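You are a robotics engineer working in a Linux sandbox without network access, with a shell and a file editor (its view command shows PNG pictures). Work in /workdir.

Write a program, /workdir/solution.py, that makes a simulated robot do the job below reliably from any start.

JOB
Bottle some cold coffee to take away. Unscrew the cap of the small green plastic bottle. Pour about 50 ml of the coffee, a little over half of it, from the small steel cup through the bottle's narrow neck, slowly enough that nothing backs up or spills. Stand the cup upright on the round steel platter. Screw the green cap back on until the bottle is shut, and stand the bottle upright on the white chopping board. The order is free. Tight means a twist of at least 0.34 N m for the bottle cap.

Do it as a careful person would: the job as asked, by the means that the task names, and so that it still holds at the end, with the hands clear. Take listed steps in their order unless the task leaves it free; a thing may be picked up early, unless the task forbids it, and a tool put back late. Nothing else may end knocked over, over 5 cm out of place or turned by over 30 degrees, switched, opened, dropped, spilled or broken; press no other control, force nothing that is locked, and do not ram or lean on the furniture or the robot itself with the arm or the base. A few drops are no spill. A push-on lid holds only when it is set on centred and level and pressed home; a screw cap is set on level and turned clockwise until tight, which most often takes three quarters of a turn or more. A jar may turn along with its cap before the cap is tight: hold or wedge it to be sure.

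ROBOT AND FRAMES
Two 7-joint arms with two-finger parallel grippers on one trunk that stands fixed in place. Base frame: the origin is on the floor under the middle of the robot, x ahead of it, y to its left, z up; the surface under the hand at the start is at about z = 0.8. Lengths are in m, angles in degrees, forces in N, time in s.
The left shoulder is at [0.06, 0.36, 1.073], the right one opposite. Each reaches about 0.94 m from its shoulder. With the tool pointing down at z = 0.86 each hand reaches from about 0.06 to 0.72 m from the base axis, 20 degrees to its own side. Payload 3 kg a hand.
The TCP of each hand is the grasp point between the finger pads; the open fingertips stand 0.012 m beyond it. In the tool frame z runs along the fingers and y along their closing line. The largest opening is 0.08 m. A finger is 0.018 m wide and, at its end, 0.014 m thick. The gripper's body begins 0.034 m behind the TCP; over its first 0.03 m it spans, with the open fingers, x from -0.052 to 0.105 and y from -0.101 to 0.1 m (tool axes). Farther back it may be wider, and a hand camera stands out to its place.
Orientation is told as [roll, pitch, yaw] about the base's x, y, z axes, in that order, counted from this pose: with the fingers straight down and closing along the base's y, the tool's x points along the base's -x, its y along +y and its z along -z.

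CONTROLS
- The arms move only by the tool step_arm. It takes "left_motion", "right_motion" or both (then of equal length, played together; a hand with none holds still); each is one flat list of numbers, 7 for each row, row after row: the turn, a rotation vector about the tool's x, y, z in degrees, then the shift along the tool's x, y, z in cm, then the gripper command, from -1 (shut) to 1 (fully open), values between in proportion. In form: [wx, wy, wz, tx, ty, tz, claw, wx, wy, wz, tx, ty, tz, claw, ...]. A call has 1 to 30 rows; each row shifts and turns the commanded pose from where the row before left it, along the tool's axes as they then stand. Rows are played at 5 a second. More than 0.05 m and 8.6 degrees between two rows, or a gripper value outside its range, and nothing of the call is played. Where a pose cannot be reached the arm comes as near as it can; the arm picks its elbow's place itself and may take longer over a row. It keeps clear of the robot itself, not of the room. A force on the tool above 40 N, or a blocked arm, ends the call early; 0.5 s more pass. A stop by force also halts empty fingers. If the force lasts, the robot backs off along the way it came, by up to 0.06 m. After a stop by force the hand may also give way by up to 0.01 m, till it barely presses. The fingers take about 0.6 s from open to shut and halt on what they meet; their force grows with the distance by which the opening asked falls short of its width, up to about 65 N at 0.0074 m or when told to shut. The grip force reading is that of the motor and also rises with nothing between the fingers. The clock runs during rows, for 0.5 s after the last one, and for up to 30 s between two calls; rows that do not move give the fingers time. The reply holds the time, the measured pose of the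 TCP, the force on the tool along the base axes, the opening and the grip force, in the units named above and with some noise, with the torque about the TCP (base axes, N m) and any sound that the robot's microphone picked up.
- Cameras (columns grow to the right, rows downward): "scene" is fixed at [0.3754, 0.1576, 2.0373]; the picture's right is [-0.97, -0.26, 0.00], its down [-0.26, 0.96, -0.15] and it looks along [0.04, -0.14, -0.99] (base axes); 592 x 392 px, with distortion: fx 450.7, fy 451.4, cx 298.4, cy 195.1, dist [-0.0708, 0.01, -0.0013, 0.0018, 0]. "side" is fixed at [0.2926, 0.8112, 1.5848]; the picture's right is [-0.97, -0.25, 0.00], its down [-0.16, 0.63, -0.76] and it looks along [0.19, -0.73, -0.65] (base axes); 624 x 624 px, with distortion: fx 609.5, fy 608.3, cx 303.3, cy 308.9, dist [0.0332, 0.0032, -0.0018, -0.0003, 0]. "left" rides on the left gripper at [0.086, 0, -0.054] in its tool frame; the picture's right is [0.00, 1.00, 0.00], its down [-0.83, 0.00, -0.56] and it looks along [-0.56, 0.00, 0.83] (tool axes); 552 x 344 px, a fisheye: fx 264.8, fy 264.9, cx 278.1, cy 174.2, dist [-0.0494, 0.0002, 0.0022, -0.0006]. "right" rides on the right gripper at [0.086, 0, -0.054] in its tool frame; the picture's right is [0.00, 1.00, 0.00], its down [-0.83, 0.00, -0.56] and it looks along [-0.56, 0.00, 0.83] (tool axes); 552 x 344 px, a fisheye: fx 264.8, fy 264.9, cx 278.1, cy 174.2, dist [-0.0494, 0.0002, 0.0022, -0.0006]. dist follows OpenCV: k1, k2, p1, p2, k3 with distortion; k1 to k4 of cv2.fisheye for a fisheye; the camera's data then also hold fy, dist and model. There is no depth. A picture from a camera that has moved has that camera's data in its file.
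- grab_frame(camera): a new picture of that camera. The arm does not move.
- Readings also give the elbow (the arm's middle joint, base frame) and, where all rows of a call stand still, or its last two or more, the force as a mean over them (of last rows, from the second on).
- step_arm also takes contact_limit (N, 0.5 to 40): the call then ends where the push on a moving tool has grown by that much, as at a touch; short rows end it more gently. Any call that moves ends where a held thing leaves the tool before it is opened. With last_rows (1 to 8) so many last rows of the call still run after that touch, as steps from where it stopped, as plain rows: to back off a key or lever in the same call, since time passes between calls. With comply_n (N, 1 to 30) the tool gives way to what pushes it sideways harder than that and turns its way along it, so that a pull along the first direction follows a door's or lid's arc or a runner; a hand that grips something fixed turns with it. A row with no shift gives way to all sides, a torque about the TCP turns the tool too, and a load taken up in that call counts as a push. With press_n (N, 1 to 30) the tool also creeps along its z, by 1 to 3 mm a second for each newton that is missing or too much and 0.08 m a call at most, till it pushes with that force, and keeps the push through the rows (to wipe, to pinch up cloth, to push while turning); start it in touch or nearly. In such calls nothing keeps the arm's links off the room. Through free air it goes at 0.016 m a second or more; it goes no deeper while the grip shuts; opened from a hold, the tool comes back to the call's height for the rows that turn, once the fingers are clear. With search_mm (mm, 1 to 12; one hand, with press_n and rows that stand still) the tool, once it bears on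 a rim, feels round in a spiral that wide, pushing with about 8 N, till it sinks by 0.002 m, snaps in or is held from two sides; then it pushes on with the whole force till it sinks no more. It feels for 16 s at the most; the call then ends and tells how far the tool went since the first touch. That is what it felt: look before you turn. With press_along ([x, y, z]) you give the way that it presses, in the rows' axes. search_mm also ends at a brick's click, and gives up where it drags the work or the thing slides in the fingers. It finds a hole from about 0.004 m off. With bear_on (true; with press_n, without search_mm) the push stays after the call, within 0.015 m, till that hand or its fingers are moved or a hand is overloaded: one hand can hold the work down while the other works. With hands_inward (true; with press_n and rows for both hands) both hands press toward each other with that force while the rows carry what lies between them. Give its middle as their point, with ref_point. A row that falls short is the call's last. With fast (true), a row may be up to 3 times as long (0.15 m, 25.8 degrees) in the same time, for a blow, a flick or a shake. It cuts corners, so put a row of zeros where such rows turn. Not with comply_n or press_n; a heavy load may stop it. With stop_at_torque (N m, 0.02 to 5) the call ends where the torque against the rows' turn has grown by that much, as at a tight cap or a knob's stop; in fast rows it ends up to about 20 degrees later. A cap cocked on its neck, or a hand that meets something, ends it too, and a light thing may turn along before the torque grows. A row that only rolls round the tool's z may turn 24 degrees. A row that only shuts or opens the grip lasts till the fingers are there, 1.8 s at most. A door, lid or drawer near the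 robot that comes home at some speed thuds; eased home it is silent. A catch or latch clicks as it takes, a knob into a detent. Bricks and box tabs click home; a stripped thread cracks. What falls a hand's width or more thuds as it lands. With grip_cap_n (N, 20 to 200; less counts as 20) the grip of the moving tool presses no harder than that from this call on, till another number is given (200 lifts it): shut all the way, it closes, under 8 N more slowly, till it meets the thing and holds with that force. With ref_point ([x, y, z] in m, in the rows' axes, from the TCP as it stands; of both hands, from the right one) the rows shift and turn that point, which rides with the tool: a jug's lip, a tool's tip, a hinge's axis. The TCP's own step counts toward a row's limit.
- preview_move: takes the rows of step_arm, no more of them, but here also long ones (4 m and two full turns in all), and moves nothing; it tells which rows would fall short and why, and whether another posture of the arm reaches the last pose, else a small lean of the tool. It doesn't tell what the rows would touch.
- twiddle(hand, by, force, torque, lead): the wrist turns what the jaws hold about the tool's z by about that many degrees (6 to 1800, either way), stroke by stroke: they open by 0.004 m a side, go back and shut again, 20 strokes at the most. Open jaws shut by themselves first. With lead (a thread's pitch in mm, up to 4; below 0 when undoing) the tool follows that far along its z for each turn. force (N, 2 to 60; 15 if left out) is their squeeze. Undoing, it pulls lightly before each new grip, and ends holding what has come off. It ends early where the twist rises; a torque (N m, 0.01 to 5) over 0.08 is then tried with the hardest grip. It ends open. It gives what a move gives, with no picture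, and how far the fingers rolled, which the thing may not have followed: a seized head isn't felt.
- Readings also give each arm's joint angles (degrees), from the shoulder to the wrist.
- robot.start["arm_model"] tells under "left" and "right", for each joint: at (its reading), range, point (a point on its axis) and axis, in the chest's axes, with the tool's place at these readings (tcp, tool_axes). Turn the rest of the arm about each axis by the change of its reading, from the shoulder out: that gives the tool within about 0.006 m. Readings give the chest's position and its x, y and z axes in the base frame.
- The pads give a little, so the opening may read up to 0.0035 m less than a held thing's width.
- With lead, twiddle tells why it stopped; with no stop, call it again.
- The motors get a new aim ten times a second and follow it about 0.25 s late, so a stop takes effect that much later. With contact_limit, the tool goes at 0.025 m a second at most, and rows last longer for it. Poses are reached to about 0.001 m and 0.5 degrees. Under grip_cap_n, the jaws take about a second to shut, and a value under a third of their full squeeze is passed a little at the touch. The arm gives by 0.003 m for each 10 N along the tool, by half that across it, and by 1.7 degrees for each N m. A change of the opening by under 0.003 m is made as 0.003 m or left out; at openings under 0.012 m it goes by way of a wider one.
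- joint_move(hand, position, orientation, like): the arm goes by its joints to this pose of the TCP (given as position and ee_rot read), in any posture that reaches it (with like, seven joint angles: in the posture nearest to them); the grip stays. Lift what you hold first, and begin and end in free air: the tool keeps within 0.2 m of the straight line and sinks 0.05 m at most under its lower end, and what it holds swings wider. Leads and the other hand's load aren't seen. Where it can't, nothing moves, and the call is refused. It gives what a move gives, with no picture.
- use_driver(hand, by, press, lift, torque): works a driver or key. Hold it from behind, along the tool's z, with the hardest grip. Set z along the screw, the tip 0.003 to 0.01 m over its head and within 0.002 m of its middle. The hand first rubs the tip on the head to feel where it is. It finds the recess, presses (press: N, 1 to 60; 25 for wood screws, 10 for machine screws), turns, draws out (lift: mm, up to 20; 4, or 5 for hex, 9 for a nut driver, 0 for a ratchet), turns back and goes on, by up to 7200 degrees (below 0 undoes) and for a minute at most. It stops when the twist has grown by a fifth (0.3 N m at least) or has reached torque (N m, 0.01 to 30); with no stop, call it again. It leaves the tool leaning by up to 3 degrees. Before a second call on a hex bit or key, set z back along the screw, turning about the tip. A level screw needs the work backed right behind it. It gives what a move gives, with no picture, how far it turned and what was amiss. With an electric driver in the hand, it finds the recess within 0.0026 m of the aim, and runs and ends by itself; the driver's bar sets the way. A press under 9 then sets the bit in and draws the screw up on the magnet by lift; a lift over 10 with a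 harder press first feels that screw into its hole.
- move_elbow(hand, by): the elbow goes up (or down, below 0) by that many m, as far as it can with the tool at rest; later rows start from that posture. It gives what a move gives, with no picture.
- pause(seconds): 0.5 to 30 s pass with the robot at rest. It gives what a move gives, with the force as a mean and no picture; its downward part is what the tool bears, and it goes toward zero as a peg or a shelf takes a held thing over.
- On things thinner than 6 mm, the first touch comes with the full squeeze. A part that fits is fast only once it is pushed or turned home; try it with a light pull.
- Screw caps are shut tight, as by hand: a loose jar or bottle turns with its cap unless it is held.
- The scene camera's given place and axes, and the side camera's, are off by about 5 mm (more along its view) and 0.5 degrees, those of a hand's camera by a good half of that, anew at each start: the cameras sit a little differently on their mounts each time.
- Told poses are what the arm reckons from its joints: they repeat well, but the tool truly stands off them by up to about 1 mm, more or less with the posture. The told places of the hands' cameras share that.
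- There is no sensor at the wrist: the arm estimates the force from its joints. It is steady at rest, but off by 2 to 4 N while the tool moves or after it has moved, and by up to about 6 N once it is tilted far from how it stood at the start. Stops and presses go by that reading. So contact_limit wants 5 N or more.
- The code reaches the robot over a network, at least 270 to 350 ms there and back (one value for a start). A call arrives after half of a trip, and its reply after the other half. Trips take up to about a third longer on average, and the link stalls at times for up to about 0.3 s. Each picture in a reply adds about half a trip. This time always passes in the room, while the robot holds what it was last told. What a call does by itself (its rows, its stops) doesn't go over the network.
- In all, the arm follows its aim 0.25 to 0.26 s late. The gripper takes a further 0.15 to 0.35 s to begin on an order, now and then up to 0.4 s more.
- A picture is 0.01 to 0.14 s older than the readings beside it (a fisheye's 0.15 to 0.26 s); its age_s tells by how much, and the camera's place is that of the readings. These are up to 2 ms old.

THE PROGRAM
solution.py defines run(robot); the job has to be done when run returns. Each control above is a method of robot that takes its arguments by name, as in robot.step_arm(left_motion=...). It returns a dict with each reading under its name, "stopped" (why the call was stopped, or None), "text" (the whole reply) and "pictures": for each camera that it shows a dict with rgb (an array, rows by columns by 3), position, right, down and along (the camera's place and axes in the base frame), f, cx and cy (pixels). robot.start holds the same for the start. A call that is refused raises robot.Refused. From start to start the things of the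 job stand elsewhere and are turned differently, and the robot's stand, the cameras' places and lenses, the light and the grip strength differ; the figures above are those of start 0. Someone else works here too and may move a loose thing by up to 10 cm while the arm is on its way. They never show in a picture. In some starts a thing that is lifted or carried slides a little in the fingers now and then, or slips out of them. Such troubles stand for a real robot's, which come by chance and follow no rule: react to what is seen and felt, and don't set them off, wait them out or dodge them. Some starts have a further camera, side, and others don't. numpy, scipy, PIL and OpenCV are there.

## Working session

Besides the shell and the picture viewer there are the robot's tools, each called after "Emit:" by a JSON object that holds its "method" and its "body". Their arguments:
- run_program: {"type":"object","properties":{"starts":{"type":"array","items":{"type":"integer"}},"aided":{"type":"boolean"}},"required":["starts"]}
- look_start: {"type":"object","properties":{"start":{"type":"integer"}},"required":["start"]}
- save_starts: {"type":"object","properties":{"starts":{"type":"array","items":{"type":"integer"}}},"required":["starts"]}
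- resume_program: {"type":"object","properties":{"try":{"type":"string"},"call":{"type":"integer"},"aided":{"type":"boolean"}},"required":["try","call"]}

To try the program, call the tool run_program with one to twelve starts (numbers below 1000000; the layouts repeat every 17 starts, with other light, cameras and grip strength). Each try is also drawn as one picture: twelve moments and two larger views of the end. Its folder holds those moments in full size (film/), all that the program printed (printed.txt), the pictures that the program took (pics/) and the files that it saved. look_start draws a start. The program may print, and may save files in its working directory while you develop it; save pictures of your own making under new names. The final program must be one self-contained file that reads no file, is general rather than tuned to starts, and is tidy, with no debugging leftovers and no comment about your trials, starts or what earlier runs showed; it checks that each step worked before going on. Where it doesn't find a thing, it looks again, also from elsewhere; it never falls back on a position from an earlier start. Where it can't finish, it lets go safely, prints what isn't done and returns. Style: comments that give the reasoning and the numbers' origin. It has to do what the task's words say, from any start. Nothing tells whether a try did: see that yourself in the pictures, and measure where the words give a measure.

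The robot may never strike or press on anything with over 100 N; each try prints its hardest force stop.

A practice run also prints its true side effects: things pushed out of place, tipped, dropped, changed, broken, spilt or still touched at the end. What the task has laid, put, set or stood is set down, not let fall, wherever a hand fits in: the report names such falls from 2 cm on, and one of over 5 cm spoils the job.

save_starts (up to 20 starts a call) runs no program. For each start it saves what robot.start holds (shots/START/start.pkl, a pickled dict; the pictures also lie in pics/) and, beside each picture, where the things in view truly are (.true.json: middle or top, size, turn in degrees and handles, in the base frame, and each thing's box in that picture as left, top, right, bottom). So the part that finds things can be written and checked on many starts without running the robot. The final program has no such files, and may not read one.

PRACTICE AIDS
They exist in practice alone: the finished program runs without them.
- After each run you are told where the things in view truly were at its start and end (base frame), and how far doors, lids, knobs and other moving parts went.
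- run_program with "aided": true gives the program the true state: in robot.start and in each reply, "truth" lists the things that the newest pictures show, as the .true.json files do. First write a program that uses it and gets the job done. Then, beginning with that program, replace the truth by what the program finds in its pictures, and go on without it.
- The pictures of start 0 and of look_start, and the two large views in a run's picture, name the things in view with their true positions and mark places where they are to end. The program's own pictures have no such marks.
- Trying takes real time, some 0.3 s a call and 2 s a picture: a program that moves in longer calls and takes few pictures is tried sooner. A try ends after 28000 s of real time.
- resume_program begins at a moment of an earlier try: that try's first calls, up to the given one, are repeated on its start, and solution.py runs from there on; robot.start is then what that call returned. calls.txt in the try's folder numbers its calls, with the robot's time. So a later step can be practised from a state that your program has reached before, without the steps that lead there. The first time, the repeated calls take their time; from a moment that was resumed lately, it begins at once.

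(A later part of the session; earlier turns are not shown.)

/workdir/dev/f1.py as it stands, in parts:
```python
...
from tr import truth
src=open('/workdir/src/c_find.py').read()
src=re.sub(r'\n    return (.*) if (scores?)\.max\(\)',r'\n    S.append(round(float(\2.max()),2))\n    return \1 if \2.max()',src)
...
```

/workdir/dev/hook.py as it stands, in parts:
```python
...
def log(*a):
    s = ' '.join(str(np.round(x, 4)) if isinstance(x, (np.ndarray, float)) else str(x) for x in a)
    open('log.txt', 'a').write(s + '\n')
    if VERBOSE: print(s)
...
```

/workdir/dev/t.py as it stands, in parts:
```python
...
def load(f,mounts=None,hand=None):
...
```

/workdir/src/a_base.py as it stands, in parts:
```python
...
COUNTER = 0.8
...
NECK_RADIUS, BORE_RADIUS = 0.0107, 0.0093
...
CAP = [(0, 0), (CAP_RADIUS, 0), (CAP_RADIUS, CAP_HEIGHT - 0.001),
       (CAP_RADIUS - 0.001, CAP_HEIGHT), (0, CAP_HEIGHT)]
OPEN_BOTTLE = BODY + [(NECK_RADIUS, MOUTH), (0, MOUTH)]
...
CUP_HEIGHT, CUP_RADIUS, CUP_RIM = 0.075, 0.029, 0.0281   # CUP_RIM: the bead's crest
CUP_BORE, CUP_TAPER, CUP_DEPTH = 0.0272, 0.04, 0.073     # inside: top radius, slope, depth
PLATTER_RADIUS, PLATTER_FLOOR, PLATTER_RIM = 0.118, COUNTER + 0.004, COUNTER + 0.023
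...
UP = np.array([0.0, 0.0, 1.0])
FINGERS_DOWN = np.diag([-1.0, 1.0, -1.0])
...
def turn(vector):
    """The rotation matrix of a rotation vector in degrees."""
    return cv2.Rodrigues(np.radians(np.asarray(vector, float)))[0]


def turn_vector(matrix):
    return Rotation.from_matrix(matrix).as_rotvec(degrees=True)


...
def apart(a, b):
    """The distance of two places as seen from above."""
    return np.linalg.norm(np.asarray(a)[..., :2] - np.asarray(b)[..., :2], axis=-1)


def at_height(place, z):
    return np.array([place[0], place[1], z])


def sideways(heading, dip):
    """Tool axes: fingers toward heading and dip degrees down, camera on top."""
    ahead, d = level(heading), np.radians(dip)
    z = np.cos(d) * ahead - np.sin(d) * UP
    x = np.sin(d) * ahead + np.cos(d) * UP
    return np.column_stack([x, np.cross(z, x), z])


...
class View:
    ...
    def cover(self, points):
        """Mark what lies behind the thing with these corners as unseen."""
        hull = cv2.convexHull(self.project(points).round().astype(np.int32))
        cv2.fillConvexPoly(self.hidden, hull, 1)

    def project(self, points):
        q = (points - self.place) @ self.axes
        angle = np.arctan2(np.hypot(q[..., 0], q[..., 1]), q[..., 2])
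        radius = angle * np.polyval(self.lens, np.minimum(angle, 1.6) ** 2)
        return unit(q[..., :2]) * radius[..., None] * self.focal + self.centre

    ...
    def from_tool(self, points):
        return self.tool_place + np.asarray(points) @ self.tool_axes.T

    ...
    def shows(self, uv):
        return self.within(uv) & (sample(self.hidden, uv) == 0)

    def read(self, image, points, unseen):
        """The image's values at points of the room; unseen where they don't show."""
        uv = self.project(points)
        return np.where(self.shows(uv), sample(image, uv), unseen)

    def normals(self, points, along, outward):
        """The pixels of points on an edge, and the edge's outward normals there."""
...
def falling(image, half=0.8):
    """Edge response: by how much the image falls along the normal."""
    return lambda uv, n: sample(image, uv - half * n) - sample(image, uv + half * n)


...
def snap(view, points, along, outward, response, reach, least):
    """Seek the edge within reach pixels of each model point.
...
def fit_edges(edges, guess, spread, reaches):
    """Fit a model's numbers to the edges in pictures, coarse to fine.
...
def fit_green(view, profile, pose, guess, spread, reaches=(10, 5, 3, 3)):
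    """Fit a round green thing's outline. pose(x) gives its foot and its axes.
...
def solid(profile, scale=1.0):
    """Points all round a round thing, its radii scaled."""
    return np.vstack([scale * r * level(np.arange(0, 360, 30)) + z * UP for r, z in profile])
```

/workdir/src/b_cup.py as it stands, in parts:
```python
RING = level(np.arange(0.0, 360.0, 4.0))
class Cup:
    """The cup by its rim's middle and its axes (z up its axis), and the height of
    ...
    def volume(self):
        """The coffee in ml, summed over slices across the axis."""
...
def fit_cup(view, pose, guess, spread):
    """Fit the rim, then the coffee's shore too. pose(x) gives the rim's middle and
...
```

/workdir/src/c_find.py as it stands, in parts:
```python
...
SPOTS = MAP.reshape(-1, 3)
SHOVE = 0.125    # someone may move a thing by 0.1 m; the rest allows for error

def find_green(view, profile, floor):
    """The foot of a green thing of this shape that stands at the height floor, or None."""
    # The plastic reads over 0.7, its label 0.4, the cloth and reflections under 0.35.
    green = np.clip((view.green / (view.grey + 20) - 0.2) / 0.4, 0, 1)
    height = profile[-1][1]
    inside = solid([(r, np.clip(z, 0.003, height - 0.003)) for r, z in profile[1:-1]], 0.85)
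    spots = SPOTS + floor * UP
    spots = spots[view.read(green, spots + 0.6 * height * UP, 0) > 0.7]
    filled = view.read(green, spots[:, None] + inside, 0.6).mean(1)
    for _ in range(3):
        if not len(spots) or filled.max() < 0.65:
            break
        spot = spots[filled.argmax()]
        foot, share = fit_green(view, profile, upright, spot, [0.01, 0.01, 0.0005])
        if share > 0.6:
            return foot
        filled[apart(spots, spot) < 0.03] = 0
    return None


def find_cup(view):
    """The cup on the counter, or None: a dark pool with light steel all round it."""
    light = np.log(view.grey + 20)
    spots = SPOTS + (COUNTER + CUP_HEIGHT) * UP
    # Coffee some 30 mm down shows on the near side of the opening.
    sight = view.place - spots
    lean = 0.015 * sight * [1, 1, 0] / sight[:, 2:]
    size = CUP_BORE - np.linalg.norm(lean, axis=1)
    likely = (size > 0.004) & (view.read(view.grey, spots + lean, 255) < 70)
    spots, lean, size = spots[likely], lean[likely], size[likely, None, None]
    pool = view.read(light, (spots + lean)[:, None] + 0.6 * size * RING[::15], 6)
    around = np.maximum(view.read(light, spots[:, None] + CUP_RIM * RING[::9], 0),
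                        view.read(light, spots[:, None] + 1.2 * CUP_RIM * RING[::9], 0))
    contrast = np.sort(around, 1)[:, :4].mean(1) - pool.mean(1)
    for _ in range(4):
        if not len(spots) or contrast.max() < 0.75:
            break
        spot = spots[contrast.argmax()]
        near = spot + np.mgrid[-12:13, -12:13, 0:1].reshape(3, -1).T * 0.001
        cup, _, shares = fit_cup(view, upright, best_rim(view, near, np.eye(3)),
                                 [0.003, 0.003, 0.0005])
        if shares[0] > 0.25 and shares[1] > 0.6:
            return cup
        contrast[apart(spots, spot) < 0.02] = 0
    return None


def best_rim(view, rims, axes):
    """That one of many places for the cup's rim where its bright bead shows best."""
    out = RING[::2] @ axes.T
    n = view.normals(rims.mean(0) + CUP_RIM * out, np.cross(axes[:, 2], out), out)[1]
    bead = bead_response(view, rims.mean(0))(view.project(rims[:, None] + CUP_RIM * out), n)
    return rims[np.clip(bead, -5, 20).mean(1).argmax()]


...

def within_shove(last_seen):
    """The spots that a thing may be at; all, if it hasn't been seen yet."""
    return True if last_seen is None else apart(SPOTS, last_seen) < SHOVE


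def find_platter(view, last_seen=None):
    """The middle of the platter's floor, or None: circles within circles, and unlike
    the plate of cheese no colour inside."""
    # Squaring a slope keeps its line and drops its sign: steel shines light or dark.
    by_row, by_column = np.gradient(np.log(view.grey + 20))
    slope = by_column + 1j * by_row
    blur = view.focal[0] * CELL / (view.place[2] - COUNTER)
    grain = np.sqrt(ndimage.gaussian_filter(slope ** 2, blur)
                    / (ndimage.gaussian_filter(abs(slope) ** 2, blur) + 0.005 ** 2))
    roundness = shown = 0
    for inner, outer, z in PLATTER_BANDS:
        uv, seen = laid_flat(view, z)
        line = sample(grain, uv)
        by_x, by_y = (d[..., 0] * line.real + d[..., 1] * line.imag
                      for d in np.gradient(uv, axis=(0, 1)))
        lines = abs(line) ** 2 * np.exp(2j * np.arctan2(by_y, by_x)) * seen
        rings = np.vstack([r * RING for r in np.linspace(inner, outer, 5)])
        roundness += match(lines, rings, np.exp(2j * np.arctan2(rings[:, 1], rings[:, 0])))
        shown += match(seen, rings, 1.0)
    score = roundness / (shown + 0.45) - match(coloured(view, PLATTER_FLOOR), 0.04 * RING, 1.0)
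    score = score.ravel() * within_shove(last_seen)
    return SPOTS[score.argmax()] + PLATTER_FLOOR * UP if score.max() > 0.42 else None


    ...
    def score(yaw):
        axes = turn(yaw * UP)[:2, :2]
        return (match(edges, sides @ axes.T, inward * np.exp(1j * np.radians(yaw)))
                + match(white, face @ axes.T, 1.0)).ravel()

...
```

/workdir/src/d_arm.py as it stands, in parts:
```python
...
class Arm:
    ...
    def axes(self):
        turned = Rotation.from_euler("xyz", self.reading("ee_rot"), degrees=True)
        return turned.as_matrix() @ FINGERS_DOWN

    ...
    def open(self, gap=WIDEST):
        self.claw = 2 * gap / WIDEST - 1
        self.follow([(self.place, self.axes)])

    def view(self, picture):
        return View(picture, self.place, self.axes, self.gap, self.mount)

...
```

```bash
cd /workdir; python - <<'EOF'
s=open('src/c_find.py').read()
w=s[s.index('def within_shove'):s.index('def find_platter')]
s=s.replace(w,'').replace('def find_green(view, profile, floor):',w+'def find_green(view, profile, floor, last_seen=None):')
s=s.replace('return True if last_seen is None else apart(SPOTS, last_seen) < SHOVE','return np.full(len(SPOTS), True) if last_seen is None else apart(SPOTS, last_seen) < SHOVE')
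s=s.replace('''    spots = SPOTS + floor * UP
    spots = spots[view.read(green, spots + 0.6 * height * UP, 0) > 0.7]
''','''    spots = SPOTS[within_shove(last_seen)] + floor * UP
    spots = spots[view.read(green, spots[:, None] + np.outer([0.5, 0.85], height * UP), 0).max(1) > 0.7]
''')
s=s.replace('def find_cup(view):\n    """The cup on the counter, or None:','def find_cup(view, floor, last_seen=None):\n    """The standing cup, or None:').replace('spots = SPOTS + (COUNTER + CUP_HEIGHT) * UP','spots = SPOTS[within_shove(last_seen)] + (floor + CUP_HEIGHT) * UP')
s=s.replace('''    return SPOTS[score.argmax()] + PLATTER_FLOOR * UP if score.max() > 0.42 else None''','''    # The platter scores 0.5 to 0.8; a pan, which lies nowhere near it, up to 0.45.
    found = score.max() > (0.55 if last_seen is None else 0.4)
    return SPOTS[score.argmax()] + PLATTER_FLOOR * UP if found else None''')
s+='''

def fit_mouth(view, guess):
    """The middle of the open neck's top from the edge of its dark bore, or None."""
    darker = falling(np.log(view.grey + 20), 1.5)
    out = RING[view.shows(view.project(guess + (BORE_RADIUS + 0.002) * RING))]
    if len(out) < len(RING) / 2:
        return None
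    near = guess + np.mgrid[-10:11, -10:11, 0:1].reshape(3, -1).T * 0.0005
    n = view.normals(guess + BORE_RADIUS * out, np.cross(UP, out), -out)[1]
    contrast = darker(view.project(near[:, None] + BORE_RADIUS * out), n)

    def bore(x):
        return x[:3] + x[3] * out

    def edges(x, reach):
        yield view, bore, snap(view, bore(x), np.cross(UP, out), -out, darker, reach, 0.1)

    best = near[np.minimum(contrast, 0.5).mean(1).argmax()]
    x, (share,) = fit_edges(edges, np.r_[best, BORE_RADIUS], [0.003, 0.003, 1e-5, 0.0002], (3, 3))
    return x[:3] if share > 0.5 else None


def fit_held_cup(view, rim, axes):
    """The cup in the fingers, or None; rim and axes are its last pose in the tool's frame.
    It can slide along the pads and swing about their closing line, and no more."""
    def pose(x):
        return view.from_tool(x[:3]), view.tool_axes @ turn([0, x[3], 0]) @ axes

    cup, x, shares = fit_cup(view, pose, [*rim, 0], [0.003, 0.0005, 0.003, 0.05])
    if shares[0] < 0.6 or np.linalg.norm(x[:3] - rim) > 0.0015:
        slid = view.from_tool(rim + np.mgrid[-20:11, 0:1, -15:16].reshape(3, -1).T * 0.001)
        fits = []
        for swing in (0, -8, 8, -16, 16):
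            start = best_rim(view, slid, pose([*rim, swing])[1]) - view.tool_place
            fits.append(fit_cup(view, pose, [*start @ view.tool_axes, swing], [0.003, 0.0005, 0.003, 5]))
        cup, x, shares = max(fits, key=lambda fit: fit[2][0])
    return cup if shares[0] > 0.5 else None


def fit_held_cap(view, foot):
    """The foot and axes of the cap in the tool's frame, or None; foot is where it was."""
    def pose(x):
        return view.from_tool(x[:3]), view.tool_axes @ turn([0, x[3], 0]) @ FINGERS_DOWN

    x, share = fit_green(view, CAP, pose, [*foot, 0], [0.003, 0.0005, 0.003, 3], (20, 10, 5, 3, 3))
    return (x[:3], view.tool_axes.T @ pose(x)[1]) if share > 0.6 else None
'''
open('src/c_find.py','w').write(s)
EOF
cat > dev/f2.py <<'EOF'
import sys
sys.path.insert(0,'/workdir/dev')
from t import *
M = {'left': np.array([0.0864, 0.0001, -0.0581]), 'right': np.array([0.0865, 0.0034, -0.0537])}
B=np.array([.5228,-.0148,.943]); A=sideways(0,15).T; rim=np.array([.0271,0,-.0026]); mm=lambda p,q=0: None if p is None else ((p-q)*1000).round(1)
for f in ['003_start0/c_held','003_start0/p00','003_start0/p30','003_start0/back0','007_start0/start','019_start0/end','014_start0/back','021_start0/v006l']:
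    v=load(f'/workdir/runs/{f}.pkl',M); t0=time.time(); c=fit_held_cup(v,rim,A); t1=time.time(); c2=fit_held_cup(v,rim+[.008,0,-.005],turn([0,6,0])@A); t2=time.time()
    v.cover(c.rim+solid([(.031,0),(.031,-.075)])@c.axes.T)
    print(f,mm((c.rim-v.tool_place)@v.tool_axes),round(c.tilt,1),round(c.volume(),1),'free',mm(c2.rim,c.rim),round(turn_vector(c.axes.T@c2.axes)[1],1),round(c2.volume(),1),'mouth',mm(fit_mouth(v,B+[.002,.002,0]),B),mm(find_green(v,OPEN_BOTTLE,.8,B),at_height(B,.8)))
print(t1-t0,t2-t1)
for f in ['021_start0/v032r','021_start0/v035r','008_start0/rend','002_start0/liftedR']:
    v=load(f'/workdir/runs/{f}.pkl',M)
    for g in ([0,0,.013],[.004,0,.016]):
        r=fit_held_cap(v,np.array(g)); print(f,r and (mm(r[0]),turn_vector(r[1]@FINGERS_DOWN).round(1)),end=' ')
    v.cover(v.from_tool([0,0,.013]+solid(CAP,1.1)@FINGERS_DOWN)); print(mm(fit_mouth(v,B),B))
def held(t,d):
    ax=turn([0,t,0]); return Cup(np.zeros(3),ax,d-CUP_BORE*np.sin(np.radians(t))).volume()
for d in (0,.002,.003,.004,.005): print(d,[round(held(t,d),1) for t in (40,45,48,52,66,69,71,72,73,75)])
EOF
python dev/f2.py | sed 's/np.float64//g'
```

```text
003_start0/c_held [26.9  0.  -2.4] 0.0 87.9 free [ 0.   0.1 -0.1] -0.7 87.5 mouth None [ 0.2 -1.4  0.6]
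003_start0/p00 [27.   0.1 -2.4] 0.1 87.4 free [ 0.  0. -0.] -0.0 87.4 mouth [ 0.3 -0.2  0. ] None
003_start0/p30 [26.9  0.1 -2.3] 29.9 85.5 free [ 0.  0. -0.] -0.1 85.5 mouth [-0.1 -0.2  0. ] None
003_start0/back0 [27.1  0.1 -2.4] 0.2 44.5 free [ 0.   0.  -0.2] -0.6 43.5 mouth [-0.3 -0.2 -0. ] None
007_start0/start [27.   0.  -2.5] 45.2 76.7 free [0.1 0.4 0.1] -1.4 78.1 mouth None [-0.2 -0.1 -0.2]
019_start0/end [26.9  0.  -2.4] 0.8 31.2 free [-0. -0. -0.] -0.0 31.2 mouth [-1.1 -0.6 -0. ] None
014_start0/back [27.   0.  -2.3] 39.8 29.5 free [ 0.  0. -0.] -0.1 29.4 mouth None None
021_start0/v006l [27.5 -0.  -2.7] 1.0 30.1 free [-0.  0. -0.] -0.3 29.3 mouth None [ -1.2 -10.3   0.5]
0.4800746440887451 0.5010879039764404
021_start0/v032r (array([-1.2,  0.2, 12.8]), array([ 0. , -0.2, -0. ])) 021_start0/v032r (array([-0.9,  0.2, 12.6]), array([0. , 0.1, 0. ])) [ 0.5  0.3 -0. ]
021_start0/v035r (array([-1.6,  0.1, 13.1]), array([-0. , -1.2,  0. ])) 021_start0/v035r (array([-1.3,  0.2, 12.8]), array([-0. , -0.9, -0. ])) [ 1.8 -0.6  0. ]
008_start0/rend (array([-1.3,  0. , 12.8]), array([-0. , -0.5, -0. ])) 008_start0/rend (array([-1. ,  0. , 12.5]), array([-0. , -0.2, -0. ])) [5.  1.9 0. ]
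002_start0/liftedR (array([-0.7,  0. , 12.4]), array([ 0. ,  0.1, -0. ])) 002_start0/liftedR (array([-0.4,  0. , 12.2]), array([0. , 0.4, 0. ])) [ 0.1 -1.6  0. ]
0 [(101.6), (92.5), (86.3), (77.0), (38.2), (30.7), (25.9), (23.7), (21.5), (17.3)]
0.002 [(107.3), (98.5), (92.7), (83.8), (45.0), (37.1), (32.2), (29.8), (27.4), (22.9)]
0.003 [(110.0), (101.5), (95.8), (87.2), (48.6), (40.5), (35.4), (33.0), (30.6), (25.9)]
0.004 [(112.7), (104.5), (98.9), (90.5), (52.2), (44.0), (38.8), (36.3), (33.8), (29.1)]
0.005 [(115.4), (107.3), (101.9), (93.8), (55.9), (47.6), (42.3), (39.7), (37.2), (32.3)]
```

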